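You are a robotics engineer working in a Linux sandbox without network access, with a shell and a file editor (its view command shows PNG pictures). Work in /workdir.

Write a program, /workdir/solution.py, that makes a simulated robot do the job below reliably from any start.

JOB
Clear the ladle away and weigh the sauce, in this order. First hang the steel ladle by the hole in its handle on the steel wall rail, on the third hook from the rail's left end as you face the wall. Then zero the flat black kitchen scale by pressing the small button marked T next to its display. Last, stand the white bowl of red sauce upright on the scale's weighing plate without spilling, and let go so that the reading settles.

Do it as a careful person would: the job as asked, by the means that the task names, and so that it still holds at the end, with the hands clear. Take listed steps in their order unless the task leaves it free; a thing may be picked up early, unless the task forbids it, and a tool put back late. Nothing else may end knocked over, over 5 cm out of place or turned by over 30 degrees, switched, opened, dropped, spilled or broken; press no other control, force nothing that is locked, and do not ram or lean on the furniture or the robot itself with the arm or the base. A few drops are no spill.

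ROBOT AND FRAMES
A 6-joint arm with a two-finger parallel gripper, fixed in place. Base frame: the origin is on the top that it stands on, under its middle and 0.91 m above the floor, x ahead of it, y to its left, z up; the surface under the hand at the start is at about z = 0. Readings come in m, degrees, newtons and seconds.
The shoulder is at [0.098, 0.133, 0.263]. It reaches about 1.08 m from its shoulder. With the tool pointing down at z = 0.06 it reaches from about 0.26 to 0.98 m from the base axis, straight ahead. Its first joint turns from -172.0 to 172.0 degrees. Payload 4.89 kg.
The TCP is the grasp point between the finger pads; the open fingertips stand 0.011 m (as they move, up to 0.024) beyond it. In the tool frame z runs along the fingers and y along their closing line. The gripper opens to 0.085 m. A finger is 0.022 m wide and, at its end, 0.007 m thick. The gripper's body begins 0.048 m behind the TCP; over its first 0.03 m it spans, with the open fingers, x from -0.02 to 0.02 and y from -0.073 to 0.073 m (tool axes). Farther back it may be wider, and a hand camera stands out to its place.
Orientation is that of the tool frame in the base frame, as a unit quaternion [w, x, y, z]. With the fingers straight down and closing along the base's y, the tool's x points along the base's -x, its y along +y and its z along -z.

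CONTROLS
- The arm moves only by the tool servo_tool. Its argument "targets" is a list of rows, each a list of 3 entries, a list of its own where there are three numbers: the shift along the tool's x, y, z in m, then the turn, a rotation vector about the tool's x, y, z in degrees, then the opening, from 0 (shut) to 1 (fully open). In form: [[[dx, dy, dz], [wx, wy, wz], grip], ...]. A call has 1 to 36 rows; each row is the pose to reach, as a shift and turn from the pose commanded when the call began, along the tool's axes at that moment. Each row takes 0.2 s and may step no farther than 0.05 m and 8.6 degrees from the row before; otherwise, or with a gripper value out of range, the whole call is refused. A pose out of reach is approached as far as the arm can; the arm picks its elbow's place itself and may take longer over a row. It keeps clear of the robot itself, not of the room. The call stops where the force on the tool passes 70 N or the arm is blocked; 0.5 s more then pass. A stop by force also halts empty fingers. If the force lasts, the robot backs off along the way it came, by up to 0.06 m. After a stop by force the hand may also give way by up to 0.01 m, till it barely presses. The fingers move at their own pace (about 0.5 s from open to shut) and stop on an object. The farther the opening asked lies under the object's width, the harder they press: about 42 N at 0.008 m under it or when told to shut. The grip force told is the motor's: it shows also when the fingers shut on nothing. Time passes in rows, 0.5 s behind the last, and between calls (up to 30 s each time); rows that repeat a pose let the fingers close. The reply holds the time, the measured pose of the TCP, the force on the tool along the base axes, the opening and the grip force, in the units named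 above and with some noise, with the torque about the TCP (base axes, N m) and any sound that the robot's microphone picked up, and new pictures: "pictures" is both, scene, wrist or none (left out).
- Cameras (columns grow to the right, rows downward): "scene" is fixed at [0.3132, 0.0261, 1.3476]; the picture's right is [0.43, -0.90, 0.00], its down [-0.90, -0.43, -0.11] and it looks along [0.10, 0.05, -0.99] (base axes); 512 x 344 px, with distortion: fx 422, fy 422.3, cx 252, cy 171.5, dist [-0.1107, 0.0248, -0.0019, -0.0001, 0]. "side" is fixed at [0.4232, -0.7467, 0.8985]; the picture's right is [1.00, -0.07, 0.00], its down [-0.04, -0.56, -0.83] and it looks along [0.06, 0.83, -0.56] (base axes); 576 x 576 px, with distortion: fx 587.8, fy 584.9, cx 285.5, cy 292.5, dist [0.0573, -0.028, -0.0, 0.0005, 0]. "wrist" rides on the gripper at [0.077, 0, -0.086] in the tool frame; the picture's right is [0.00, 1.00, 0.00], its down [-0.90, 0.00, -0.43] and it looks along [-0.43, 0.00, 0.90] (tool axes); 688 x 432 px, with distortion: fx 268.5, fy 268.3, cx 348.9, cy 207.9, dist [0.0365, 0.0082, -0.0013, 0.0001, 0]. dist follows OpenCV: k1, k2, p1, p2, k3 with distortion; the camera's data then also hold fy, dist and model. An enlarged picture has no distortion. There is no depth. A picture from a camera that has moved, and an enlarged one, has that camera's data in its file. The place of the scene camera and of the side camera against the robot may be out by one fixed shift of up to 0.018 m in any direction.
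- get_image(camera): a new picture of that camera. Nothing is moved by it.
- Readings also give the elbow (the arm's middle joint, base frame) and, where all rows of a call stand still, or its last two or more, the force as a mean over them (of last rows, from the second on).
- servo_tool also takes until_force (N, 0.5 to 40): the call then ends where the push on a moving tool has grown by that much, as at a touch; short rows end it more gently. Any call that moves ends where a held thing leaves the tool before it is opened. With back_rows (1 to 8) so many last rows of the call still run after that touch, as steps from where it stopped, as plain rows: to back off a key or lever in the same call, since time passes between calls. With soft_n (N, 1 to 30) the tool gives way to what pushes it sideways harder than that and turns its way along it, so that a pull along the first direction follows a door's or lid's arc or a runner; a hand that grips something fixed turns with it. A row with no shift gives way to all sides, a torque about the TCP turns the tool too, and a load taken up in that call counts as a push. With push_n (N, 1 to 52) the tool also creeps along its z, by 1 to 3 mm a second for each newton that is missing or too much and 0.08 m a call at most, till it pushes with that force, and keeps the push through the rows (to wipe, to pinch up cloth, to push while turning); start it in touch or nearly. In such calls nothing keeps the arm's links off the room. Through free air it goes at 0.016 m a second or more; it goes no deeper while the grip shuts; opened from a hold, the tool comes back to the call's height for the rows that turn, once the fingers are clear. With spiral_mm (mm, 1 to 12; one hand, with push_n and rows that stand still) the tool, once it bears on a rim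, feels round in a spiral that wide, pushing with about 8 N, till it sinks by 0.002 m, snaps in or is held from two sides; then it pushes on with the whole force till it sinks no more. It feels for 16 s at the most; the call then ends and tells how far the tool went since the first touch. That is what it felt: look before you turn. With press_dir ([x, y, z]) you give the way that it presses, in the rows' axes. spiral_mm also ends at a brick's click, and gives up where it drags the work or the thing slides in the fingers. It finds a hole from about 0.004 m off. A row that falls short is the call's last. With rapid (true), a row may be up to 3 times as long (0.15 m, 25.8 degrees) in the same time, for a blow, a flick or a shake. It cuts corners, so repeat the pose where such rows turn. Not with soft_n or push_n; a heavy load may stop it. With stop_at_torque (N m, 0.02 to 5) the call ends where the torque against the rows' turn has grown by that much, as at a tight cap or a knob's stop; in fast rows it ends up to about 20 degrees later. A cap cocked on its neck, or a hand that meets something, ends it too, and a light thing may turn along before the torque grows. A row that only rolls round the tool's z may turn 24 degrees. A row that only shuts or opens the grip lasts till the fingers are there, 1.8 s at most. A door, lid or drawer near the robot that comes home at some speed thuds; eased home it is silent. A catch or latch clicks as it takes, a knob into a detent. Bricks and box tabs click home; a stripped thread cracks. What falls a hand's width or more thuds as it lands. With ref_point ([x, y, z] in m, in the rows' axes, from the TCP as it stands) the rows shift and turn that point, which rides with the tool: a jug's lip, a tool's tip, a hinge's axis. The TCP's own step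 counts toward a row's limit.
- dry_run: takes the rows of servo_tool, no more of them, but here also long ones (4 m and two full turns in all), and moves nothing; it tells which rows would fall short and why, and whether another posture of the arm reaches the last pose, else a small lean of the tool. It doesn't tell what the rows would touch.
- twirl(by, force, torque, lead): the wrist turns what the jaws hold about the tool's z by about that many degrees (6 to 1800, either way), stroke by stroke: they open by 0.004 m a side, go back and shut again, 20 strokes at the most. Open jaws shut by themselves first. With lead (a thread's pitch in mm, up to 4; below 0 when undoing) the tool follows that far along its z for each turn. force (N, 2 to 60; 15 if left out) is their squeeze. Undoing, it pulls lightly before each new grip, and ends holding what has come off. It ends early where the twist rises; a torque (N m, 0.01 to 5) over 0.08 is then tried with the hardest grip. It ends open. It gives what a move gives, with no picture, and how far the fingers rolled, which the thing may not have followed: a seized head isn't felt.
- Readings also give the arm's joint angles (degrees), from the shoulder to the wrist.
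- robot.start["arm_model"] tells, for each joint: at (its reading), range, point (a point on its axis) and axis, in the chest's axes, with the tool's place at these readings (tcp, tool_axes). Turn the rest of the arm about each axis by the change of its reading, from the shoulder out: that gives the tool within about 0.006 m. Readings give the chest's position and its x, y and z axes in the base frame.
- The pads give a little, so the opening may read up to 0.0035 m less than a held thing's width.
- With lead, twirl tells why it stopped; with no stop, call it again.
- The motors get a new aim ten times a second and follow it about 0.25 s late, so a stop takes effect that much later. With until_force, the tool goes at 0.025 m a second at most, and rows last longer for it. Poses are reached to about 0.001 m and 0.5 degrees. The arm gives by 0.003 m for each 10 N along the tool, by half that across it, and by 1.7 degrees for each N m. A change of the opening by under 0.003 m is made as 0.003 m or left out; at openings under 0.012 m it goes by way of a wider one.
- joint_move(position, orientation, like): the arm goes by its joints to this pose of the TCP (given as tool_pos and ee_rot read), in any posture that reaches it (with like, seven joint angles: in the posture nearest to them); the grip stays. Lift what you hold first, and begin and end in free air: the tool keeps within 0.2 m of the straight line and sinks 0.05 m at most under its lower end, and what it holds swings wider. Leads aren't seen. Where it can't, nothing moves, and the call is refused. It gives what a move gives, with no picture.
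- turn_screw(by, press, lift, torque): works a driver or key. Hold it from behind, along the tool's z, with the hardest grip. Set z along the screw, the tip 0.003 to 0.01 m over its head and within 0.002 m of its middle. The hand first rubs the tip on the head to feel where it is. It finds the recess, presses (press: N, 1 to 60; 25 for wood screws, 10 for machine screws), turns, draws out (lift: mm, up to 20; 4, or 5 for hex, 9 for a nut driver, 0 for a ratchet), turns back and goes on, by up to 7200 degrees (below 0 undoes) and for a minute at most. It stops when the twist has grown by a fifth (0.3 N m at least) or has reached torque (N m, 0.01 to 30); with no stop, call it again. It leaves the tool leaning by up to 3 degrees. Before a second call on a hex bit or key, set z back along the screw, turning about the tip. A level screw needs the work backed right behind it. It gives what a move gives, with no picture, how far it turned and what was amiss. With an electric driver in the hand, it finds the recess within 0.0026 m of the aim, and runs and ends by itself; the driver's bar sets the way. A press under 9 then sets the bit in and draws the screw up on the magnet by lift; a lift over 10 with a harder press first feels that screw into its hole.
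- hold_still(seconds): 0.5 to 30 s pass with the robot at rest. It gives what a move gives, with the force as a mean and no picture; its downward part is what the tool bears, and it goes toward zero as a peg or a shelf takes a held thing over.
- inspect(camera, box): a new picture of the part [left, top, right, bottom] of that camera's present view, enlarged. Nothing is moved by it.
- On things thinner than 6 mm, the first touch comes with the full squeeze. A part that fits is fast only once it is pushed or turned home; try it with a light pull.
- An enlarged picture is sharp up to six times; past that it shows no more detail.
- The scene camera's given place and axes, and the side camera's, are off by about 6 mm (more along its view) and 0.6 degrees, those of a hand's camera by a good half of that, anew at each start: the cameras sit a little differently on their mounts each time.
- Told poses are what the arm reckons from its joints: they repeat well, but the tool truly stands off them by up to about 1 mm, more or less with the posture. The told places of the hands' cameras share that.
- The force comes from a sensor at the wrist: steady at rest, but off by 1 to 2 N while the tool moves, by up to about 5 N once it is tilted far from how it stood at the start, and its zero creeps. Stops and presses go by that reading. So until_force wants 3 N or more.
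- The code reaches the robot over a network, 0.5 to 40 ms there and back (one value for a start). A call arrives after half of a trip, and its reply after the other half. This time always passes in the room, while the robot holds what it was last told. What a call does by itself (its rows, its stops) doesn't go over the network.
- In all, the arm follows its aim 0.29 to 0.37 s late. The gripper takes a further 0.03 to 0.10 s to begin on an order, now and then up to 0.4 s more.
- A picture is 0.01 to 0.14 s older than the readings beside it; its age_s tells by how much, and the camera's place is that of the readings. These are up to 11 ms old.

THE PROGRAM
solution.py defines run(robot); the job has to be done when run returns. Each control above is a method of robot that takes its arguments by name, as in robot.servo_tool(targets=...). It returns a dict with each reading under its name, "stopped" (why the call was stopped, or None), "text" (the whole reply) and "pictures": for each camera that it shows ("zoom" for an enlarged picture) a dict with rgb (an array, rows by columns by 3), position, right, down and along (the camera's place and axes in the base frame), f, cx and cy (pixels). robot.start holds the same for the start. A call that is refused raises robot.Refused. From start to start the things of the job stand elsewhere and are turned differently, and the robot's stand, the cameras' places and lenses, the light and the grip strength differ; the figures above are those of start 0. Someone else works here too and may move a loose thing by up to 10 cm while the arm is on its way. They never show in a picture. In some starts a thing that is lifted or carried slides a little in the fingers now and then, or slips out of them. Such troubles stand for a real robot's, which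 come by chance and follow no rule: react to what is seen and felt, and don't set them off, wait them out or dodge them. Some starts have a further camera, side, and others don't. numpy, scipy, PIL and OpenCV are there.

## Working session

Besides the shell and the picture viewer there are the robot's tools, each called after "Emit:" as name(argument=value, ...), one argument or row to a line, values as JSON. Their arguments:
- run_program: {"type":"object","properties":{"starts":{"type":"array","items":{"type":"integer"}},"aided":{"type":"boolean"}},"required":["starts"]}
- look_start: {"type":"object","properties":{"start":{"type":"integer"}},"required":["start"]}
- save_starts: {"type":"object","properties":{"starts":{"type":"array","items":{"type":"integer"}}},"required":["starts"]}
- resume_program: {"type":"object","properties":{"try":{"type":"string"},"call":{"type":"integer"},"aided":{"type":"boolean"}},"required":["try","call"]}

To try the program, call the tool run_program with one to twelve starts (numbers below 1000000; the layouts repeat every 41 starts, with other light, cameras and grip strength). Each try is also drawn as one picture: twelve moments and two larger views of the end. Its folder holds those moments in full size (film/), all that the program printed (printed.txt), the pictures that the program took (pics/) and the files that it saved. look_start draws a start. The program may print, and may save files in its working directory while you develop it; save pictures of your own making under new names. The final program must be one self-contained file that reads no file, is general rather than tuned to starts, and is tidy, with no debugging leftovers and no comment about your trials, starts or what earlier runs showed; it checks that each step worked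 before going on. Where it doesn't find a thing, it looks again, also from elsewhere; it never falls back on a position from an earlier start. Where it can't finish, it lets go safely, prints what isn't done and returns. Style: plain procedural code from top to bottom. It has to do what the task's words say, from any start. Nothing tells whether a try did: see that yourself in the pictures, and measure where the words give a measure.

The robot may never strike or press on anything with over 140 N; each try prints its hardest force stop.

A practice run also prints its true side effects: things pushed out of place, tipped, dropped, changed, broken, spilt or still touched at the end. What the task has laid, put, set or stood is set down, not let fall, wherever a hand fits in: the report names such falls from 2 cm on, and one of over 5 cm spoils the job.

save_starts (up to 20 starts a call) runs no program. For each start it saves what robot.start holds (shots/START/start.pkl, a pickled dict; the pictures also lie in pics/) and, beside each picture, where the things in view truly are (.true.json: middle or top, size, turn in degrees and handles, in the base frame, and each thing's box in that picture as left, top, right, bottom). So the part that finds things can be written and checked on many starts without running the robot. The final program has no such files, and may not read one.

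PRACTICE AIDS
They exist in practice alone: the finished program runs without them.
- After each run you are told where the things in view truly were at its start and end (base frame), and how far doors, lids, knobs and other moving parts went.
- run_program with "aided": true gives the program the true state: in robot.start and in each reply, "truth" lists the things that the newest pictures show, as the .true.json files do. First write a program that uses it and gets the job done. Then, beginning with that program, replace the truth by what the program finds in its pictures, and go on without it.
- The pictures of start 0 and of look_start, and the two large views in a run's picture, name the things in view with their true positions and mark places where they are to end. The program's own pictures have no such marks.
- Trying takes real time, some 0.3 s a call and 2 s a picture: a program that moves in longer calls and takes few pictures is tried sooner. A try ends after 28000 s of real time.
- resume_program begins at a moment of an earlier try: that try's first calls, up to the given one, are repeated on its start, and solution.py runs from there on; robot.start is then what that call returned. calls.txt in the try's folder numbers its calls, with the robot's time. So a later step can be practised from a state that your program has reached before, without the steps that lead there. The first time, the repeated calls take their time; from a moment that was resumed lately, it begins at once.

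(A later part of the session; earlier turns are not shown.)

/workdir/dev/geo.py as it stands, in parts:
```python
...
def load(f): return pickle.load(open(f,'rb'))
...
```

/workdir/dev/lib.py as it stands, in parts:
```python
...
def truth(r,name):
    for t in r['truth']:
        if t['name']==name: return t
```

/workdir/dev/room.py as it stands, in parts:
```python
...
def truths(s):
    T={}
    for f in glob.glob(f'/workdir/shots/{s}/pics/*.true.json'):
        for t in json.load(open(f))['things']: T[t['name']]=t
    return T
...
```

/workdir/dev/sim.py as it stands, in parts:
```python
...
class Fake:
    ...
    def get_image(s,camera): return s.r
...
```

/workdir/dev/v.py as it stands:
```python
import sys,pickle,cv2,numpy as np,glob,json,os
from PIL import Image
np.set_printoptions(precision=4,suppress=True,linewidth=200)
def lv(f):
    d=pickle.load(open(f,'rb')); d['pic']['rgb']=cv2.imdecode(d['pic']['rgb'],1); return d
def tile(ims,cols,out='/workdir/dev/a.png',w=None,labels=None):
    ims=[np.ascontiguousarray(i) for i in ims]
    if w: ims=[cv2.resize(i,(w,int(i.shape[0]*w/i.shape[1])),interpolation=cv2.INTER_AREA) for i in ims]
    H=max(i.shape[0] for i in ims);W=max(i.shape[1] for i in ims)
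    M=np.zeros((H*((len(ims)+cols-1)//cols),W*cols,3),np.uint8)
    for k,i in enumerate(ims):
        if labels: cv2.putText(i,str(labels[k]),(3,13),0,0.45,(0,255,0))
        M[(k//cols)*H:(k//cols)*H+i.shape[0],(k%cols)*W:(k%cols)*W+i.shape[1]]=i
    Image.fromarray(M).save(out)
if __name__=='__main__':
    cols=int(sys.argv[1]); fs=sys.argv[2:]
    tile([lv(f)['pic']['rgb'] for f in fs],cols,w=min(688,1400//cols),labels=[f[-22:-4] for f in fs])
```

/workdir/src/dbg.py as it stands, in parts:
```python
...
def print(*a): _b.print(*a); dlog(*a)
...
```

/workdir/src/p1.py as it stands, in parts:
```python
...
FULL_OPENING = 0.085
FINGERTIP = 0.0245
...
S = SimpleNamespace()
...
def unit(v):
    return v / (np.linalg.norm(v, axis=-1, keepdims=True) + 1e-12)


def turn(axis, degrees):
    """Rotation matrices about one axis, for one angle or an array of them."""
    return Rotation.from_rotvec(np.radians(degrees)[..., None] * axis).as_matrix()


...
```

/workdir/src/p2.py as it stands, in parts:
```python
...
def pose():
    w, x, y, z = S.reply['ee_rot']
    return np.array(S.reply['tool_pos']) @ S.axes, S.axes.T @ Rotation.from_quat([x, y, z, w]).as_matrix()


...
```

Emit:
run_program(
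  starts=[41,42,44,45,46,47,49,51,52,53,54,55],
  aided=true,
)

```text
start 41: the program ran to its end; ended at 15 s after 17 calls; force stops 0; side effects: none; picture: runs/017_start41/film.png
truly, at the start (base frame, m): sauce ladle middle [0.304, 0.253, 0.03], turned -149.0 degrees; third utensil rail hook top [0.4, 0.289, 0.515], turned 0.0 degrees; kitchen scale tare button middle [0.805, -0.123, 0.019], slid to -0.0 (shut 0.0, open 0.002); small bowl middle [0.344, -0.048, 0.034], turned 156.0 degrees; kitchen scale pan top [0.75, -0.019, 0.018], turned 0.0 degrees
truly, at the end (base frame, m): sauce ladle middle [0.304, 0.253, 0.03], turned -149.0 degrees; third utensil rail hook top [0.4, 0.289, 0.515], turned 0.0 degrees; kitchen scale tare button middle [0.805, -0.123, 0.019], slid to -0.0 (shut 0.0, open 0.002); small bowl middle [0.344, -0.048, 0.034], turned 156.0 degrees; kitchen scale pan top [0.75, -0.019, 0.018], turned 0.0 degrees; spray bottle middle [0.029, 0.301, 0.135], turned 0.0 degrees; top kitchen unit drawer middle [0.299, -0.025, -0.132], slid to 0.0 (shut 0.0, open 0.475)
truly, parts that move: kitchen scale tare button slides from 0 (shut) to 2 (open) mm: -0 at the start, -0 to -0 on the way, -0 at the end; blender speed dial turns from 0 (shut) to 120 (open) degrees: 0 at the start, 0 to 0 on the way, 0 at the end; blender drive turns from 0 (shut) to 180 (open) degrees: -0 at the start, -0 to -0 on the way, -0 at the end; top kitchen unit drawer slides from 0 (shut) to 475 (open) mm: 0 at the start, 0 to 0 on the way, 0 at the end; spray bottle trigger turns from 0 (shut) to 20 (open) degrees: -0 at the start, -0 to -0 on the way, -0 at the end

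start 42: the program ran to its end; ended at 25 s after 25 calls; force stops 0; side effects: none; picture: runs/017_start42/film.png
truly, at the start (base frame, m): sauce ladle middle [0.563, 0.084, 0.03], turned -114.0 degrees; third utensil rail hook top [0.4, 0.289, 0.515], turned 0.0 degrees; kitchen scale tare button middle [0.934, -0.186, 0.019], slid to -0.0 (shut 0.0, open 0.002); small bowl middle [0.59, -0.198, 0.034], turned -76.0 degrees; kitchen scale pan top [0.879, -0.082, 0.018], turned 0.0 degrees; spray bottle trigger middle [0.123, 0.238, 0.225], turned to -0.0 degrees (shut 0.0, open 20.0)
truly, at the end (base frame, m): sauce ladle middle [0.563, 0.084, 0.03], turned -114.0 degrees; third utensil rail hook top [0.4, 0.289, 0.515], turned 0.0 degrees; kitchen scale tare button middle [0.934, -0.186, 0.019], slid to -0.0 (shut 0.0, open 0.002); small bowl middle [0.59, -0.198, 0.034], turned -76.0 degrees; kitchen scale pan top [0.879, -0.082, 0.018], turned 0.0 degrees; kitchen scale middle [0.879, -0.1, 0.009], turned 0.0 degrees; stand mixer beater middle [1.11, -0.002, 0.131], turned to 0.0 degrees (shut 0.0, open 180.0); mixer bowl middle [1.128, -0.002, 0.116], turned 0.0 degrees; kitchen unit cupboard drawer middle [0.937, -0.025, -0.132], slid to 0.0 (shut 0.0, open 0.475); blender speed dial middle [0.8, 0.115, 0.085], turned to 0.0 degrees (shut 0.0, open 120.0); stand mixer head middle [1.11, 0.079, 0.286], turned to 0.0 degrees (shut 0.0, open 50.0); stand mixer middle [1.11, 0.068, 0.112], turned 0.0 degrees; blender drive middle [0.8, 0.208, 0.147], turned to -0.0 degrees (shut 0.0, open 180.0); blender jug middle [0.825, 0.208, 0.253], turned 0.0 degrees; blender middle [0.8, 0.208, 0.075], turned 0.0 degrees
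truly, parts that move: kitchen scale tare button slides from 0 (shut) to 2 (open) mm: -0 at the start, -0 to -0 on the way, -0 at the end; spray bottle trigger turns from 0 (shut) to 20 (open) degrees: -0 at the start, -0 to -0 on the way, -0 at the end; blender speed dial turns from 0 (shut) to 120 (open) degrees: 0 at the start, 0 to 0 on the way, 0 at the end; blender drive turns from 0 (shut) to 180 (open) degrees: -0 at the start, -0 to -0 on the way, -0 at the end; top kitchen unit drawer slides from 0 (shut) to 475 (open) mm: 0 at the start, 0 to 0 on the way, 0 at the end; kitchen unit cupboard drawer slides from 0 (shut) to 475 (open) mm: 0 at the start, 0 to 0 on the way, 0 at the end; stand mixer beater turns from 0 (shut) to 180 (open) degrees: 0 at the start, 0 to 0 on the way, 0 at the end; stand mixer head turns from 0 (shut) to 50 (open) degrees: 0 at the start, 0 to 0 on the way, 0 at the end

start 44: the program ran to its end; ended at 22 s after 21 calls; force stops 0; side effects: none; picture: runs/017_start44/film.png
truly, at the start (base frame, m): sauce ladle middle [0.53, 0.181, 0.03], turned 93.0 degrees; third utensil rail hook top [0.4, 0.289, 0.515], turned 0.0 degrees; kitchen scale tare button middle [0.773, -0.186, 0.019], slid to -0.0 (shut 0.0, open 0.002); small bowl middle [0.418, -0.18, 0.034], turned -74.0 degrees; kitchen scale pan top [0.718, -0.082, 0.018], turned 0.0 degrees
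truly, at the end (base frame, m): sauce ladle middle [0.53, 0.181, 0.03], turned 93.0 degrees; third utensil rail hook top [0.4, 0.289, 0.515], turned 0.0 degrees; kitchen scale tare button middle [0.773, -0.186, 0.019], slid to -0.0 (shut 0.0, open 0.002); small bowl middle [0.418, -0.18, 0.034], turned -74.0 degrees; kitchen scale pan top [0.718, -0.082, 0.018], turned 0.0 degrees; kitchen scale middle [0.718, -0.1, 0.009], turned 0.0 degrees; top kitchen unit drawer middle [0.299, -0.025, -0.132], slid to 0.0 (shut 0.0, open 0.475)
truly, parts that move: kitchen scale tare button slides from 0 (shut) to 2 (open) mm: -0 at the start, -0 to -0 on the way, -0 at the end; blender speed dial turns from 0 (shut) to 120 (open) degrees: 0 at the start, 0 to 0 on the way, 0 at the end; blender drive turns from 0 (shut) to 180 (open) degrees: -0 at the start, -0 to -0 on the way, -0 at the end; top kitchen unit drawer slides from 0 (shut) to 475 (open) mm: 0 at the start, 0 to 0 on the way, 0 at the end

start 45: the program ran to its end; ended at 24 s after 24 calls; force stops 0; side effects: none; picture: runs/017_start45/film.png
truly, at the start (base frame, m): sauce ladle middle [0.535, 0.143, 0.03], turned -113.0 degrees; third utensil rail hook top [0.4, 0.289, 0.515], turned 0.0 degrees; kitchen scale tare button middle [0.759, -0.186, 0.019], slid to -0.0 (shut 0.0, open 0.002); small bowl middle [0.453, -0.173, 0.034], turned 19.0 degrees; kitchen scale pan top [0.704, -0.082, 0.018], turned 0.0 degrees
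truly, at the end (base frame, m): sauce ladle middle [0.535, 0.143, 0.03], turned -113.0 degrees; third utensil rail hook top [0.4, 0.289, 0.515], turned 0.0 degrees; kitchen scale tare button middle [0.759, -0.186, 0.019], slid to -0.0 (shut 0.0, open 0.002); small bowl middle [0.453, -0.173, 0.034], turned 19.0 degrees; kitchen scale pan top [0.704, -0.082, 0.018], turned 0.0 degrees; kitchen scale middle [0.704, -0.1, 0.009], turned 0.0 degrees; blender speed dial middle [0.8, 0.115, 0.085], turned to 0.0 degrees (shut 0.0, open 120.0); kitchen unit cupboard drawer middle [0.937, -0.025, -0.132], slid to 0.0 (shut 0.0, open 0.475); blender drive middle [0.8, 0.208, 0.147], turned to -0.0 degrees (shut 0.0, open 180.0); stand mixer beater middle [1.11, -0.002, 0.131], turned to 0.0 degrees (shut 0.0, open 180.0); mixer bowl middle [1.128, -0.002, 0.116], turned 0.0 degrees; blender middle [0.8, 0.208, 0.075], turned 0.0 degrees; blender jug middle [0.825, 0.208, 0.253], turned 0.0 degrees; blender lid middle [0.8, 0.208, 0.362], turned 0.0 degrees
truly, parts that move: kitchen scale tare button slides from 0 (shut) to 2 (open) mm: -0 at the start, -0 to -0 on the way, -0 at the end; blender speed dial turns from 0 (shut) to 120 (open) degrees: 0 at the start, 0 to 0 on the way, 0 at the end; blender drive turns from 0 (shut) to 180 (open) degrees: -0 at the start, -0 to -0 on the way, -0 at the end; top kitchen unit drawer slides from 0 (shut) to 475 (open) mm: 0 at the start, 0 to 0 on the way, 0 at the end; kitchen unit cupboard drawer slides from 0 (shut) to 475 (open) mm: 0 at the start, 0 to 0 on the way, 0 at the end; stand mixer beater turns from 0 (shut) to 180 (open) degrees: 0 at the start, 0 to 0 on the way, 0 at the end

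start 46: the program ran to its end; ended at 27 s after 25 calls; force stops 0; side effects: none; picture: runs/017_start46/film.png
truly, at the start (base frame, m): sauce ladle middle [0.45, 0.108, 0.03], turned 75.0 degrees; third utensil rail hook top [0.35, 0.339, 0.515], turned 0.0 degrees; kitchen scale tare button middle [0.874, -0.136, 0.019], slid to -0.0 (shut 0.0, open 0.002); small bowl middle [0.456, -0.11, 0.034], turned 166.0 degrees; kitchen scale pan top [0.819, -0.032, 0.018], turned 0.0 degrees; left wall cupboard door middle [0.6, 0.077, 0.969], turned to 0.0 degrees (shut 0.0, open 108.0)
truly, at the end (base frame, m): sauce ladle middle [0.45, 0.108, 0.03], turned 75.0 degrees; third utensil rail hook top [0.35, 0.339, 0.515], turned 0.0 degrees; kitchen scale tare button middle [0.874, -0.136, 0.019], slid to -0.0 (shut 0.0, open 0.002); small bowl middle [0.456, -0.11, 0.034], turned 166.0 degrees; kitchen scale pan top [0.819, -0.032, 0.018], turned 0.0 degrees; kitchen scale middle [0.819, -0.05, 0.009], turned 0.0 degrees; stand mixer beater middle [1.06, 0.048, 0.131], turned to 0.0 degrees (shut 0.0, open 180.0); mixer bowl middle [1.078, 0.048, 0.116], turned 0.0 degrees; kitchen unit cupboard drawer middle [0.887, 0.025, -0.132], slid to 0.0 (shut 0.0, open 0.475); blender speed dial middle [0.75, 0.165, 0.085], turned to 0.0 degrees (shut 0.0, open 120.0); stand mixer head middle [1.06, 0.129, 0.286], turned to 0.0 degrees (shut 0.0, open 50.0); stand mixer middle [1.06, 0.118, 0.112], turned 0.0 degrees; blender drive middle [0.75, 0.258, 0.147], turned to -0.0 degrees (shut 0.0, open 180.0); blender jug middle [0.775, 0.258, 0.253], turned 0.0 degrees; blender middle [0.75, 0.258, 0.075], turned 0.0 degrees
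truly, parts that move: kitchen scale tare button slides from 0 (shut) to 2 (open) mm: -0 at the start, -0 to -0 on the way, -0 at the end; left wall cupboard door turns from 0 (shut) to 108 (open) degrees: 0 at the start, 0 to 0 on the way, 0 at the end; spray bottle trigger turns from 0 (shut) to 20 (open) degrees: -0 at the start, -0 to -0 on the way, -0 at the end; blender speed dial turns from 0 (shut) to 120 (open) degrees: 0 at the start, 0 to 0 on the way, 0 at the end; blender drive turns from 0 (shut) to 180 (open) degrees: -0 at the start, -0 to -0 on the way, -0 at the end; top kitchen unit drawer slides from 0 (shut) to 475 (open) mm: 0 at the start, 0 to 0 on the way, 0 at the end; second kitchen unit drawer slides from 0 (shut) to 475 (open) mm: 0 at the start, 0 to 0 on the way, 0 at the end; stand mixer beater turns from 0 (shut) to 180 (open) degrees: 0 at the start, 0 to 0 on the way, 0 at the end

start 47: the program ran to its end; ended at 26 s after 24 calls; force stops 0; side effects: none; picture: runs/017_start47/film.png
truly, at the start (base frame, m): sauce ladle middle [0.358, 0.165, 0.03], turned -138.0 degrees; third utensil rail hook top [0.4, 0.339, 0.515], turned 0.0 degrees; kitchen scale tare button middle [0.764, -0.136, 0.019], slid to -0.0 (shut 0.0, open 0.002); small bowl middle [0.331, -0.134, 0.034], turned -12.0 degrees; kitchen scale pan top [0.709, -0.032, 0.018], turned 0.0 degrees
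truly, at the end (base frame, m): sauce ladle middle [0.358, 0.165, 0.03], turned -138.0 degrees; third utensil rail hook top [0.4, 0.339, 0.515], turned 0.0 degrees; kitchen scale tare button middle [0.764, -0.136, 0.019], slid to -0.0 (shut 0.0, open 0.002); small bowl middle [0.331, -0.134, 0.034], turned -12.0 degrees; kitchen scale pan top [0.709, -0.032, 0.018], turned 0.0 degrees; kitchen scale middle [0.709, -0.05, 0.009], turned 0.0 degrees; blender speed dial middle [0.8, 0.165, 0.085], turned to 0.0 degrees (shut 0.0, open 120.0); kitchen unit cupboard drawer middle [0.937, 0.025, -0.132], slid to 0.0 (shut 0.0, open 0.475); stand mixer beater middle [1.11, 0.048, 0.131], turned to 0.0 degrees (shut 0.0, open 180.0); blender drive middle [0.8, 0.258, 0.147], turned to -0.0 degrees (shut 0.0, open 180.0); mixer bowl middle [1.128, 0.048, 0.116], turned 0.0 degrees; blender middle [0.8, 0.258, 0.075], turned 0.0 degrees; blender jug middle [0.825, 0.258, 0.253], turned 0.0 degrees; blender lid middle [0.8, 0.258, 0.362], turned 0.0 degrees
truly, parts that move: kitchen scale tare button slides from 0 (shut) to 2 (open) mm: -0 at the start, -0 to -0 on the way, -0 at the end; blender speed dial turns from 0 (shut) to 120 (open) degrees: 0 at the start, 0 to 0 on the way, 0 at the end; blender drive turns from 0 (shut) to 180 (open) degrees: -0 at the start, -0 to -0 on the way, -0 at the end; top kitchen unit drawer slides from 0 (shut) to 475 (open) mm: 0 at the start, 0 to 0 on the way, 0 at the end; second kitchen unit drawer slides from 0 (shut) to 475 (open) mm: 0 at the start, 0 to 0 on the way, 0 at the end; kitchen unit cupboard drawer slides from 0 (shut) to 475 (open) mm: 0 at the start, 0 to 0 on the way, 0 at the end; stand mixer beater turns from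 0 (shut) to 180 (open) degrees: 0 at the start, 0 to 0 on the way, 0 at the end

start 49: the program ran to its end; ended at 34 s after 26 calls; force stops 0; side effects: none; picture: runs/017_start49/film.png
truly, at the start (base frame, m): sauce ladle middle [0.441, 0.212, 0.03], turned -158.0 degrees; third utensil rail hook top [0.4, 0.289, 0.515], turned 0.0 degrees; kitchen scale tare button middle [0.862, -0.186, 0.019], slid to -0.0 (shut 0.0, open 0.002); small bowl middle [0.443, -0.151, 0.034], turned 71.0 degrees; kitchen scale pan top [0.807, -0.082, 0.018], turned 0.0 degrees
truly, at the end (base frame, m): sauce ladle middle [0.441, 0.212, 0.03], turned -158.0 degrees; third utensil rail hook top [0.4, 0.289, 0.515], turned 0.0 degrees; kitchen scale tare button middle [0.862, -0.186, 0.019], slid to -0.0 (shut 0.0, open 0.002); small bowl middle [0.443, -0.151, 0.034], turned 71.0 degrees; kitchen scale pan top [0.807, -0.082, 0.018], turned 0.0 degrees; kitchen scale middle [0.807, -0.1, 0.009], turned 0.0 degrees; stand mixer beater middle [1.11, -0.002, 0.131], turned to 0.0 degrees (shut 0.0, open 180.0); blender speed dial middle [0.8, 0.115, 0.085], turned to 0.0 degrees (shut 0.0, open 120.0); mixer bowl middle [1.128, -0.002, 0.116], turned 0.0 degrees; kitchen unit cupboard drawer middle [0.937, -0.025, -0.132], slid to 0.0 (shut 0.0, open 0.475); stand mixer head middle [1.11, 0.079, 0.286], turned to 0.0 degrees (shut 0.0, open 50.0); stand mixer middle [1.11, 0.068, 0.112], turned 0.0 degrees; blender drive middle [0.8, 0.208, 0.147], turned to -0.0 degrees (shut 0.0, open 180.0); blender jug middle [0.825, 0.208, 0.253], turned 0.0 degrees; blender middle [0.8, 0.208, 0.075], turned 0.0 degrees
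truly, parts that move: kitchen scale tare button slides from 0 (shut) to 2 (open) mm: -0 at the start, -0 to -0 on the way, -0 at the end; blender speed dial turns from 0 (shut) to 120 (open) degrees: 0 at the start, 0 to 0 on the way, 0 at the end; blender drive turns from 0 (shut) to 180 (open) degrees: -0 at the start, -0 to -0 on the way, -0 at the end; top kitchen unit drawer slides from 0 (shut) to 475 (open) mm: 0 at the start, 0 to 0 on the way, 0 at the end; stand mixer beater turns from 0 (shut) to 180 (open) degrees: 0 at the start, 0 to 0 on the way, 0 at the end; stand mixer head turns from 0 (shut) to 50 (open) degrees: 0 at the start, 0 to 0 on the way, 0 at the end; kitchen unit cupboard drawer slides from 0 (shut) to 475 (open) mm: 0 at the start, 0 to 0 on the way, 0 at the end

start 51: the program ran to its end; ended at 30 s after 26 calls; force stops 0; side effects: none; picture: runs/017_start51/film.png
truly, at the start (base frame, m): sauce ladle middle [0.311, 0.24, 0.03], turned -76.0 degrees; third utensil rail hook top [0.4, 0.339, 0.515], turned 0.0 degrees; kitchen scale tare button middle [0.805, -0.059, 0.019], slid to -0.0 (shut 0.0, open 0.002); small bowl middle [0.44, -0.011, 0.034], turned -126.0 degrees; kitchen scale pan top [0.75, 0.045, 0.018], turned 0.0 degrees
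truly, at the end (base frame, m): sauce ladle middle [0.311, 0.24, 0.03], turned -76.0 degrees; third utensil rail hook top [0.4, 0.339, 0.515], turned 0.0 degrees; kitchen scale tare button middle [0.805, -0.059, 0.019], slid to -0.0 (shut 0.0, open 0.002); small bowl middle [0.44, -0.011, 0.034], turned -126.0 degrees; kitchen scale pan top [0.75, 0.045, 0.018], turned 0.0 degrees; kitchen scale middle [0.75, 0.027, 0.009], turned 0.0 degrees; blender speed dial middle [0.8, 0.165, 0.085], turned to 0.0 degrees (shut 0.0, open 120.0); kitchen unit cupboard drawer middle [0.937, 0.025, -0.132], slid to 0.0 (shut 0.0, open 0.475); stand mixer beater middle [1.11, 0.048, 0.131], turned to 0.0 degrees (shut 0.0, open 180.0); blender middle [0.8, 0.258, 0.075], turned 0.0 degrees; blender jug middle [0.825, 0.258, 0.253], turned 0.0 degrees; mixer bowl middle [1.128, 0.048, 0.116], turned 0.0 degrees; blender lid middle [0.8, 0.258, 0.362], turned 0.0 degrees; stand mixer head middle [1.11, 0.129, 0.286], turned to 0.0 degrees (shut 0.0, open 50.0); stand mixer middle [1.11, 0.118, 0.112], turned 0.0 degrees
truly, parts that move: kitchen scale tare button slides from 0 (shut) to 2 (open) mm: -0 at the start, -0 to -0 on the way, -0 at the end; blender speed dial turns from 0 (shut) to 120 (open) degrees: 0 at the start, 0 to 0 on the way, 0 at the end; top kitchen unit drawer slides from 0 (shut) to 475 (open) mm: 0 at the start, 0 to 0 on the way, 0 at the end; spray bottle trigger turns from 0 (shut) to 20 (open) degrees: -0 at the start, -0 to -0 on the way, -0 at the end; kitchen unit cupboard drawer slides from 0 (shut) to 475 (open) mm: 0 at the start, 0 to 0 on the way, 0 at the end; stand mixer beater turns from 0 (shut) to 180 (open) degrees: 0 at the start, 0 to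 0 on the way, 0 at the end; stand mixer head turns from 0 (shut) to 50 (open) degrees: 0 at the start, 0 to 0 on the way, 0 at the end

start 52: the program ran to its end; ended at 23 s after 22 calls; force stops 0; side effects: none; picture: runs/017_start52/film.png
truly, at the start (base frame, m): sauce ladle middle [0.47, 0.12, 0.03], turned 36.0 degrees; third utensil rail hook top [0.4, 0.339, 0.515], turned 0.0 degrees; kitchen scale tare button middle [0.734, -0.136, 0.019], slid to -0.0 (shut 0.0, open 0.002); small bowl middle [0.429, -0.132, 0.034], turned 123.0 degrees; kitchen scale pan top [0.679, -0.032, 0.018], turned 0.0 degrees
truly, at the end (base frame, m): sauce ladle middle [0.47, 0.12, 0.03], turned 36.0 degrees; third utensil rail hook top [0.4, 0.339, 0.515], turned 0.0 degrees; kitchen scale tare button middle [0.734, -0.136, 0.019], slid to -0.0 (shut 0.0, open 0.002); small bowl middle [0.429, -0.132, 0.034], turned 123.0 degrees; kitchen scale pan top [0.679, -0.032, 0.018], turned 0.0 degrees; kitchen scale middle [0.679, -0.05, 0.009], turned 0.0 degrees; blender speed dial middle [0.8, 0.165, 0.085], turned to 0.0 degrees (shut 0.0, open 120.0); kitchen unit cupboard drawer middle [0.937, 0.025, -0.132], slid to 0.0 (shut 0.0, open 0.475); blender drive middle [0.8, 0.258, 0.147], turned to -0.0 degrees (shut 0.0, open 180.0); blender middle [0.8, 0.258, 0.075], turned 0.0 degrees; blender jug middle [0.825, 0.258, 0.253], turned 0.0 degrees; stand mixer beater middle [1.11, 0.048, 0.131], turned to 0.0 degrees (shut 0.0, open 180.0); mixer bowl middle [1.128, 0.048, 0.116], turned 0.0 degrees
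truly, parts that move: kitchen scale tare button slides from 0 (shut) to 2 (open) mm: -0 at the start, -0 to -0 on the way, -0 at the end; blender speed dial turns from 0 (shut) to 120 (open) degrees: 0 at the start, 0 to 0 on the way, 0 at the end; blender drive turns from 0 (shut) to 180 (open) degrees: -0 at the start, -0 to -0 on the way, -0 at the end; top kitchen unit drawer slides from 0 (shut) to 475 (open) mm: 0 at the start, 0 to 0 on the way, 0 at the end; second kitchen unit drawer slides from 0 (shut) to 475 (open) mm: 0 at the start, 0 to 0 on the way, 0 at the end; kitchen unit cupboard drawer slides from 0 (shut) to 475 (open) mm: 0 at the start, 0 to 0 on the way, 0 at the end; stand mixer beater turns from 0 (shut) to 180 (open) degrees: 0 at the start, 0 to 0 on the way, 0 at the end

start 53: the program ran to its end; ended at 21 s after 22 calls; force stops 0; side effects: none; picture: runs/017_start53/film.png
truly, at the start (base frame, m): sauce ladle middle [0.251, 0.077, 0.03], turned -73.0 degrees; third utensil rail hook top [0.4, 0.389, 0.515], turned 0.0 degrees; kitchen scale tare button middle [0.741, -0.086, 0.019], slid to -0.0 (shut 0.0, open 0.002); small bowl middle [0.44, 0.06, 0.034], turned -26.0 degrees; kitchen scale pan top [0.686, 0.018, 0.018], turned 0.0 degrees
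truly, at the end (base frame, m): sauce ladle middle [0.251, 0.077, 0.03], turned -73.0 degrees; third utensil rail hook top [0.4, 0.389, 0.515], turned 0.0 degrees; kitchen scale tare button middle [0.741, -0.086, 0.019], slid to -0.0 (shut 0.0, open 0.002); small bowl middle [0.44, 0.06, 0.034], turned -26.0 degrees; kitchen scale pan top [0.686, 0.018, 0.018], turned 0.0 degrees; kitchen scale middle [0.686, 0.0, 0.009], turned 0.0 degrees; blender speed dial middle [0.8, 0.215, 0.085], turned to 0.0 degrees (shut 0.0, open 120.0); kitchen unit cupboard drawer middle [0.937, 0.075, -0.132], slid to 0.0 (shut 0.0, open 0.475); blender drive middle [0.8, 0.308, 0.147], turned to -0.0 degrees (shut 0.0, open 180.0); blender middle [0.8, 0.308, 0.075], turned 0.0 degrees; blender jug middle [0.825, 0.308, 0.253], turned 0.0 degrees; stand mixer beater middle [1.11, 0.098, 0.131], turned to 0.0 degrees (shut 0.0, open 180.0); mixer bowl middle [1.128, 0.098, 0.116], turned 0.0 degrees; blender lid middle [0.8, 0.308, 0.362], turned 0.0 degrees
truly, parts that move: kitchen scale tare button slides from 0 (shut) to 2 (open) mm: -0 at the start, -0 to -0 on the way, -0 at the end; blender speed dial turns from 0 (shut) to 120 (open) degrees: 0 at the start, 0 to 0 on the way, 0 at the end; blender drive turns from 0 (shut) to 180 (open) degrees: -0 at the start, -0 to -0 on the way, -0 at the end; top kitchen unit drawer slides from 0 (shut) to 475 (open) mm: 0 at the start, 0 to 0 on the way, 0 at the end; spray bottle trigger turns from 0 (shut) to 20 (open) degrees: -0 at the start, -0 to -0 on the way, -0 at the end; kitchen unit cupboard drawer slides from 0 (shut) to 475 (open) mm: 0 at the start, 0 to 0 on the way, 0 at the end; stand mixer beater turns from 0 (shut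) to 180 (open) degrees: 0 at the start, 0 to 0 on the way, 0 at the end

start 54: the program ran to its end; ended at 22 s after 25 calls; force stops 0; side effects: none; picture: runs/017_start54/film.png
truly, at the start (base frame, m): sauce ladle middle [0.422, -0.035, 0.03], turned -66.0 degrees; third utensil rail hook top [0.4, 0.289, 0.515], turned 0.0 degrees; kitchen scale tare button middle [0.85, -0.186, 0.019], slid to -0.0 (shut 0.0, open 0.002); small bowl middle [0.606, -0.108, 0.034], turned -96.0 degrees; kitchen scale pan top [0.795, -0.082, 0.018], turned 0.0 degrees; left wall cupboard door middle [0.65, 0.027, 0.969], turned to 0.0 degrees (shut 0.0, open 108.0)
truly, at the end (base frame, m): sauce ladle middle [0.422, -0.035, 0.03], turned -66.0 degrees; third utensil rail hook top [0.4, 0.289, 0.515], turned 0.0 degrees; kitchen scale tare button middle [0.85, -0.186, 0.019], slid to -0.0 (shut 0.0, open 0.002); small bowl middle [0.606, -0.108, 0.034], turned -96.0 degrees; kitchen scale pan top [0.795, -0.082, 0.018], turned 0.0 degrees; kitchen scale middle [0.795, -0.1, 0.009], turned 0.0 degrees; blender speed dial middle [0.8, 0.115, 0.085], turned to 0.0 degrees (shut 0.0, open 120.0); stand mixer beater middle [1.11, -0.002, 0.131], turned to 0.0 degrees (shut 0.0, open 180.0); mixer bowl middle [1.128, -0.002, 0.116], turned 0.0 degrees; kitchen unit cupboard drawer middle [0.937, -0.025, -0.132], slid to 0.0 (shut 0.0, open 0.475); stand mixer head middle [1.11, 0.079, 0.286], turned to 0.0 degrees (shut 0.0, open 50.0); blender drive middle [0.8, 0.208, 0.147], turned to -0.0 degrees (shut 0.0, open 180.0); blender jug middle [0.825, 0.208, 0.253], turned 0.0 degrees; blender middle [0.8, 0.208, 0.075], turned 0.0 degrees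; stand mixer middle [1.11, 0.068, 0.112], turned 0.0 degrees; blender lid middle [0.8, 0.208, 0.362], turned 0.0 degrees
truly, parts that move: kitchen scale tare button slides from 0 (shut) to 2 (open) mm: -0 at the start, -0 to -0 on the way, -0 at the end; left wall cupboard door turns from 0 (shut) to 108 (open) degrees: 0 at the start, 0 to 0 on the way, 0 at the end; blender speed dial turns from 0 (shut) to 120 (open) degrees: 0 at the start, 0 to 0 on the way, 0 at the end; blender drive turns from 0 (shut) to 180 (open) degrees: -0 at the start, -0 to -0 on the way, -0 at the end; top kitchen unit drawer slides from 0 (shut) to 475 (open) mm: 0 at the start, 0 to 0 on the way, 0 at the end; second kitchen unit drawer slides from 0 (shut) to 475 (open) mm: 0 at the start, 0 to 0 on the way, 0 at the end; stand mixer beater turns from 0 (shut) to 180 (open) degrees: 0 at the start, 0 to 0 on the way, 0 at the end; kitchen unit cupboard drawer slides from 0 (shut) to 475 (open) mm: 0 at the start, 0 to 0 on the way, 0 at the end

start 55: the program ran to its end; ended at 26 s after 24 calls; force stops 0; side effects: none; picture: runs/017_start55/film.png
truly, at the start (base frame, m): sauce ladle middle [0.427, 0.088, 0.03], turned 128.0 degrees; third utensil rail hook top [0.4, 0.289, 0.515], turned 0.0 degrees; kitchen scale tare button middle [0.746, -0.186, 0.019], slid to -0.0 (shut 0.0, open 0.002); small bowl middle [0.436, -0.131, 0.034], turned 83.0 degrees; kitchen scale pan top [0.691, -0.082, 0.018], turned 0.0 degrees
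truly, at the end (base frame, m): sauce ladle middle [0.427, 0.088, 0.03], turned 128.0 degrees; third utensil rail hook top [0.4, 0.289, 0.515], turned 0.0 degrees; kitchen scale tare button middle [0.746, -0.186, 0.019], slid to -0.0 (shut 0.0, open 0.002); small bowl middle [0.436, -0.131, 0.034], turned 83.0 degrees; kitchen scale pan top [0.691, -0.082, 0.018], turned 0.0 degrees; kitchen scale middle [0.691, -0.1, 0.009], turned 0.0 degrees; blender speed dial middle [0.8, 0.115, 0.085], turned to 0.0 degrees (shut 0.0, open 120.0); kitchen unit cupboard drawer middle [0.937, -0.025, -0.132], slid to 0.0 (shut 0.0, open 0.475); blender drive middle [0.8, 0.208, 0.147], turned to -0.0 degrees (shut 0.0, open 180.0); blender middle [0.8, 0.208, 0.075], turned 0.0 degrees; blender jug middle [0.825, 0.208, 0.253], turned 0.0 degrees; stand mixer beater middle [1.11, -0.002, 0.131], turned to 0.0 degrees (shut 0.0, open 180.0); mixer bowl middle [1.128, -0.002, 0.116], turned 0.0 degrees; blender lid middle [0.8, 0.208, 0.362], turned 0.0 degrees
truly, parts that move: kitchen scale tare button slides from 0 (shut) to 2 (open) mm: -0 at the start, -0 to -0 on the way, -0 at the end; wall cupboard light button slides from 0 (shut) to 2 (open) mm: -0 at the start, -0 to -0 on the way, -0 at the end; blender speed dial turns from 0 (shut) to 120 (open) degrees: 0 at the start, 0 to 0 on the way, 0 at the end; blender drive turns from 0 (shut) to 180 (open) degrees: -0 at the start, -0 to -0 on the way, -0 at the end; top kitchen unit drawer slides from 0 (shut) to 475 (open) mm: 0 at the start, 0 to 0 on the way, 0 at the end; second kitchen unit drawer slides from 0 (shut) to 475 (open) mm: 0 at the start, 0 to 0 on the way, 0 at the end; kitchen unit cupboard drawer slides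 from 0 (shut) to 475 (open) mm: 0 at the start, 0 to 0 on the way, 0 at the end; stand mixer beater turns from 0 (shut) to 180 (open) degrees: 0 at the start, 0 to 0 on the way, 0 at the end
```

```bash
cd /workdir && python - <<'E'
import sys; sys.path.insert(0,'dev')
from v import *
ims=[];lab=[]
for d in sorted(glob.glob('runs/017_start*')):
    ims.append(lv(d+'/v01.pkl')['pic']['rgb'][:260]); lab.append(d[-2:])
tile(ims,3,w=466,labels=lab)
E
grep -h -E "REFUSED|rail|no retreat" runs/017_start*/log.txt | head -40 | cut -c1-120 | paste - - | head -30
```

```text
rail True [0.0378]	rail True [0.0344]
rail True [0.0376]	rail True [0.0341]
rail True [0.0385]	rail True [0.0347]
rail True [0.0385]	rail True [0.0344]
rail True [0.0389]	rail True [0.0353]
rail True [0.0379]	rail True [0.034]
rail True [0.0386]	rail True [0.0353]
rail True [0.0388]	rail True [0.0348]
rail True [0.0376]	rail True [0.035]
rail True [0.0381]	rail True [0.0352]
rail True [0.0383]	rail True [0.0344]
rail True [0.0375]	rail True [0.0341]
```

View /workdir/dev/a.png

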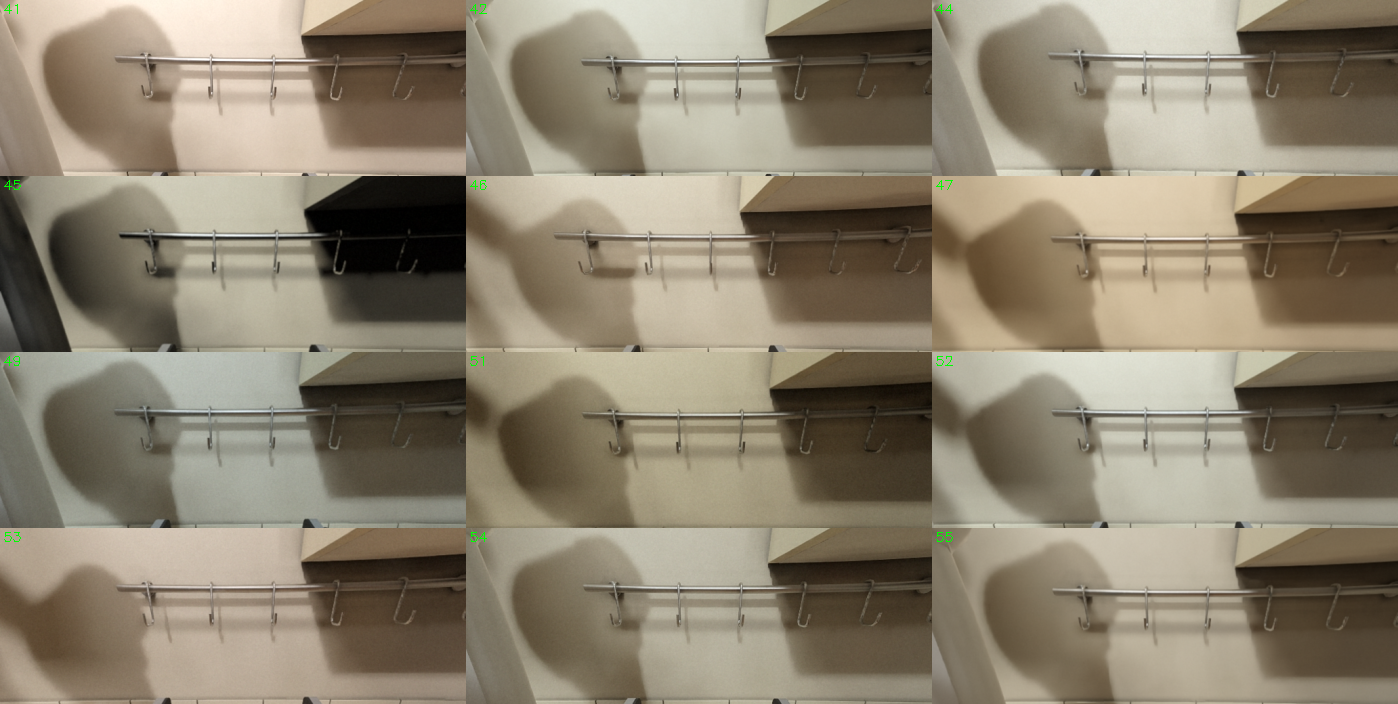

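```bash
cd /workdir && python - <<'E'
import sys; sys.path.insert(0,'dev')
from v import *; from geo import load
ims=[];lab=[]
for f in ('008_start9/r0','008_start9/g0','008_start9/h1','009_start9/a0','009_start9/a1','009_start9/a2'):
    ims.append(load(f'runs/{f}.pkl')['pic']['rgb']); lab.append(f)
tile(ims,2,labels=lab)
E
```

```text
(no output)
```

View /workdir/dev/a.png

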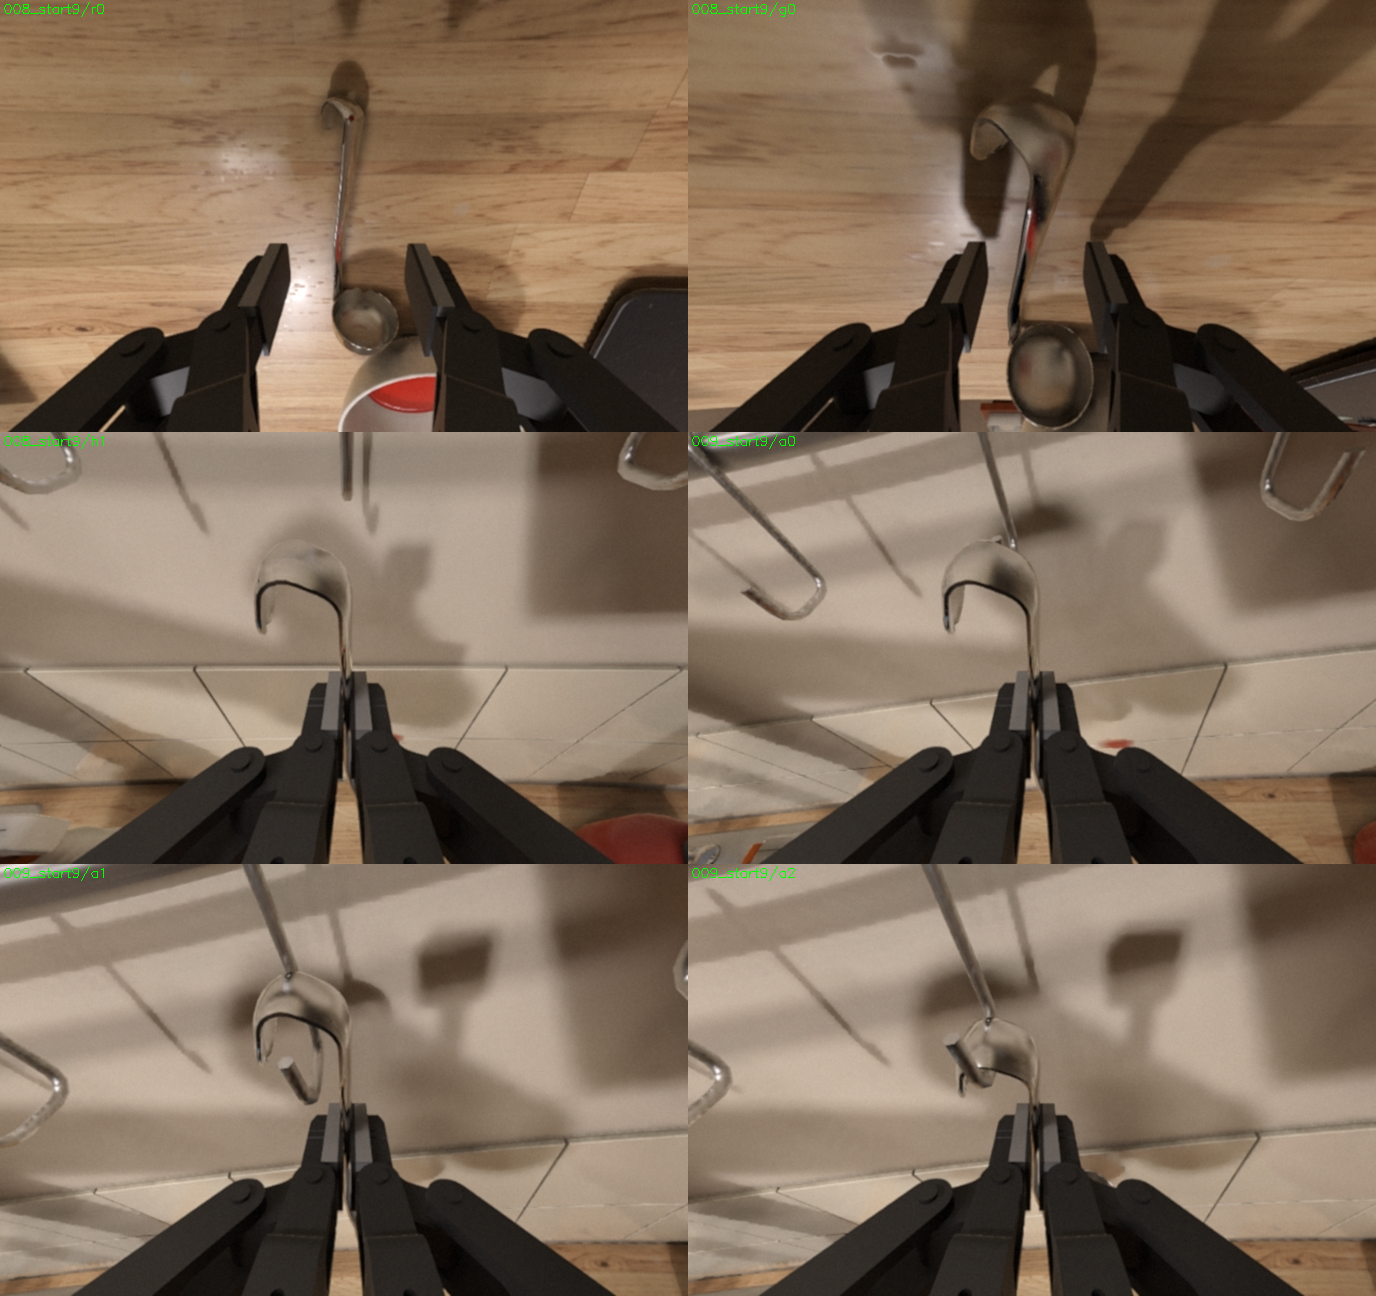

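```bash
cd /workdir && cat > src/p3.py <<'E'


# ---------------------------------------------------------------- seeing

def project(view, points):
    """Pixels of points in the room; those behind the camera fall outside the picture."""
    local = (points - view.position) @ view.axes
    xy = local[..., :2] / np.maximum(local[..., 2:], 1e-3)
    r2 = np.minimum(np.sum(xy ** 2, -1, keepdims=True), 4)
    return view.centre + view.focus * xy * (1 + view.bulge[0] * r2 + view.bulge[1] * r2 ** 2)


def sample(image, pixels):
    """The image's values at an array of pixels, and zero outside it."""
    flat = np.clip(pixels, -9, 9999).reshape(-1, pixels.shape[-2], 2).astype(np.float32)
    return cv2.remap(image, flat, None, cv2.INTER_LINEAR).reshape(pixels.shape[:-1] + image.shape[2:])


def gripper_mask(view):
    """The part of the picture that the hand itself covers."""
    w = S.reply['width'] / 2
    tip = FINGERTIP - 0.0135 * (2 * w / FULL_OPENING) ** 2
    parts = [(0.012, [(w - 0.001, tip), (w + 0.009, tip), (w + 0.015, tip - 0.045), (w - 0.001, tip - 0.045)]),
             (0.02, [(w + 0.002, tip - 0.05), (w + 0.027, tip - 0.05), (0.072, -0.075), (0.072, -0.09), (0.004, -0.09)]),
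             (0.033, [(0, -0.066), (0.03, -0.066), (0.03, -0.09), (0, -0.09)])]
    p, R = pose()
    mask = np.zeros(view.rgb.shape[:2], np.uint8)
    for half, outline in parts:
        for side in (-1, 1):
            corners = np.array([(x, side * y, z) for x in (-half, half) for y, z in outline])
            cv2.fillConvexPoly(mask, cv2.convexHull(np.int32(project(view, p + corners @ R.T))), 1)
    return cv2.dilate(mask, np.ones((9, 9))) > 0


def view_of(picture):
    """A wrist picture with its camera in the room's axes, and with its edges as doubled-angle vectors."""
    view = SimpleNamespace(rgb=picture['rgb'].astype(np.float32), position=np.array(picture['position']) @ S.axes,
                           axes=S.axes.T @ np.column_stack([picture[k] for k in ('right', 'down', 'along')]),
                           focus=np.array([picture['f'], picture['fy']]), bulge=picture['dist'][:2],
                           centre=np.array([picture['cx'], picture['cy']]))
    view.free = np.float32(~gripper_mask(view))
    view.level = np.log(cv2.GaussianBlur(view.rgb, (0, 0), 0.8) + 16)
    slope = cv2.Sobel(view.level, cv2.CV_32F, 1, 0, scale=1 / 8) + 1j * cv2.Sobel(view.level, cv2.CV_32F, 0, 1, scale=1 / 8)
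    edge = np.mean(slope ** 2, 2)
    edge = edge / np.sqrt(np.abs(edge) + 1e-9) / (np.sqrt(np.abs(edge)) + 0.04) * view.free
    edge = np.dstack([edge.real, edge.imag])
    view.edges = {blur: cv2.GaussianBlur(edge, (0, 0), blur) for blur in (0.7, 1.5, 3)}
    return view


def picture():
    return view_of(S.robot.get_image(camera='wrist')['pictures']['wrist'])


def support(view, points, tangents, blur=0.7):
    """How well the picture's edges follow an outline at each of its points, from -1 to 1."""
    pixels = project(view, points)
    u, v = np.moveaxis(unit(project(view, points + 0.001 * tangents) - pixels), -1, 0)
    edge = sample(view.edges[blur], pixels)
    return edge[..., 0] * (v * v - u * u) - edge[..., 1] * 2 * u * v


def climb(score, start, spread, rounds=7, count=120):
    """The best parameters near start, and their score, by sampling ever closer round the best ones."""
    best = mean = np.array(start, float)
    scatter = np.diag(np.square(spread))
    for _ in range(rounds):
        tries = np.vstack([best, S.random.multivariate_normal(mean, scatter, count, method='eigh')])
        scores = score(tries)
        elite = tries[np.argsort(-scores)[:count // 10]]
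        best, mean = elite[0], elite.mean(0)
        scatter = 0.25 * scatter + 0.75 * np.cov(elite.T)
    return best, scores.max()


def curve(corners, count):
    """Evenly spaced points and tangents along a line through the corners."""
    corners = np.array(corners, float)
    run = np.append(0, np.cumsum(np.linalg.norm(np.diff(corners, axis=0), axis=1)))
    points = np.column_stack([np.interp(np.linspace(0, run[-1], count), run, c) for c in corners.T])
    return points, unit(np.gradient(points, axis=0))


def counter_grid(low, high, step, height=0.0):
    """A level grid of points, with x along its rows."""
    x, y = np.meshgrid(np.arange(low[0], high[0], step), np.arange(low[1], high[1], step))
    return np.dstack([x, y, np.full_like(x, height)])
E
cat > dev/h.py <<'E'
"""offline harness: loads the program's parts and saved pictures"""
import sys,time; sys.path.insert(0,'/workdir/dev')
from v import *
import pickle
for _f in ('p1','p2','p3','p4','p5'):
    if os.path.exists(f'/workdir/src/{_f}.py'): exec(compile(open(f'/workdir/src/{_f}.py').read(),_f,'exec'),globals())
from room import truths
S.random=np.random.default_rng(0)
def setup(n):
    T=truths(n%41); S.axes=turn(Z,T['kitchen scale pan']['yaw']); S.hook=np.array(T['third utensil rail hook']['top'])@S.axes; S.wall=S.hook[1]+0.061; S.loose={}; S.load=[]
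    return T
def get(f):
    """view, truth(dict in room axes), raw"""
    n=int(f.split('start')[1].split('/')[0]); d=pickle.load(open(f,'rb'))
    if d['pic']['rgb'].ndim<3: d['pic']['rgb']=cv2.imdecode(d['pic']['rgb'],1)
    T=setup(n); S.reply=d['r']
    if 'S' in d and 'truth' in d and d['truth'] is None: S.axes=d['S']['axes']
    T=dict(T); T.update({t['name']:t for t in (d.get('truth') or [])})
    return view_of(d['pic']),T,d
def tr(T,name,key='centre'): return np.array(T[name][key]).reshape(-1)[:3]@S.axes
def yaw_of(T,name): return T[name]['yaw']-np.degrees(np.arctan2(S.axes[1,0],S.axes[0,0]))
def draw(view,pts,im=None,col=(0,255,0),k=1):
    im=cv2.resize(view.rgb.astype(np.uint8),None,fx=k,fy=k,interpolation=cv2.INTER_CUBIC) if im is None else im
    for u,v in (project(view,pts.reshape(-1,3))+0.5)*k-0.5:
        if abs(u)<5000 and abs(v)<5000: cv2.circle(im,(int(round(u)),int(round(v))),0 if k<2 else 1,col,-1)
    return im
def crop(im,view,P,half,k=1):
    u,v=(project(view,P)*k).astype(int); im=cv2.copyMakeBorder(im,600*k,600*k,600*k,600*k,0); u=np.clip(u,0,688*k)+600*k; v=np.clip(v,0,432*k)+600*k
    return im[v-half*k:v+half*k,u-half*k:u+half*k]
def files(who=None,pat='runs/01[67]_start*/v*.pkl'): return sorted(glob.glob('/workdir/'+pat))
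E
python - <<'E'
import sys; sys.path.insert(0,'/workdir/dev')
from h import *
ims=[]
for f in ('runs/017_start41/v03.pkl','runs/008_start9/r0.pkl','runs/009_start9/a0.pkl','runs/011_start9/b2.pkl'):
    v,T,d=get(f); im=v.rgb.astype(np.uint8); c,_=cv2.findContours(np.uint8(v.free<0.5),cv2.RETR_LIST,cv2.CHAIN_APPROX_NONE); cv2.drawContours(im,c,-1,(0,255,0)); ims.append(im[180:]); print(d['r']['width'])
tile(ims,2)
E
```

```text
0.0853
0.0508
0.0035
0.0119
```

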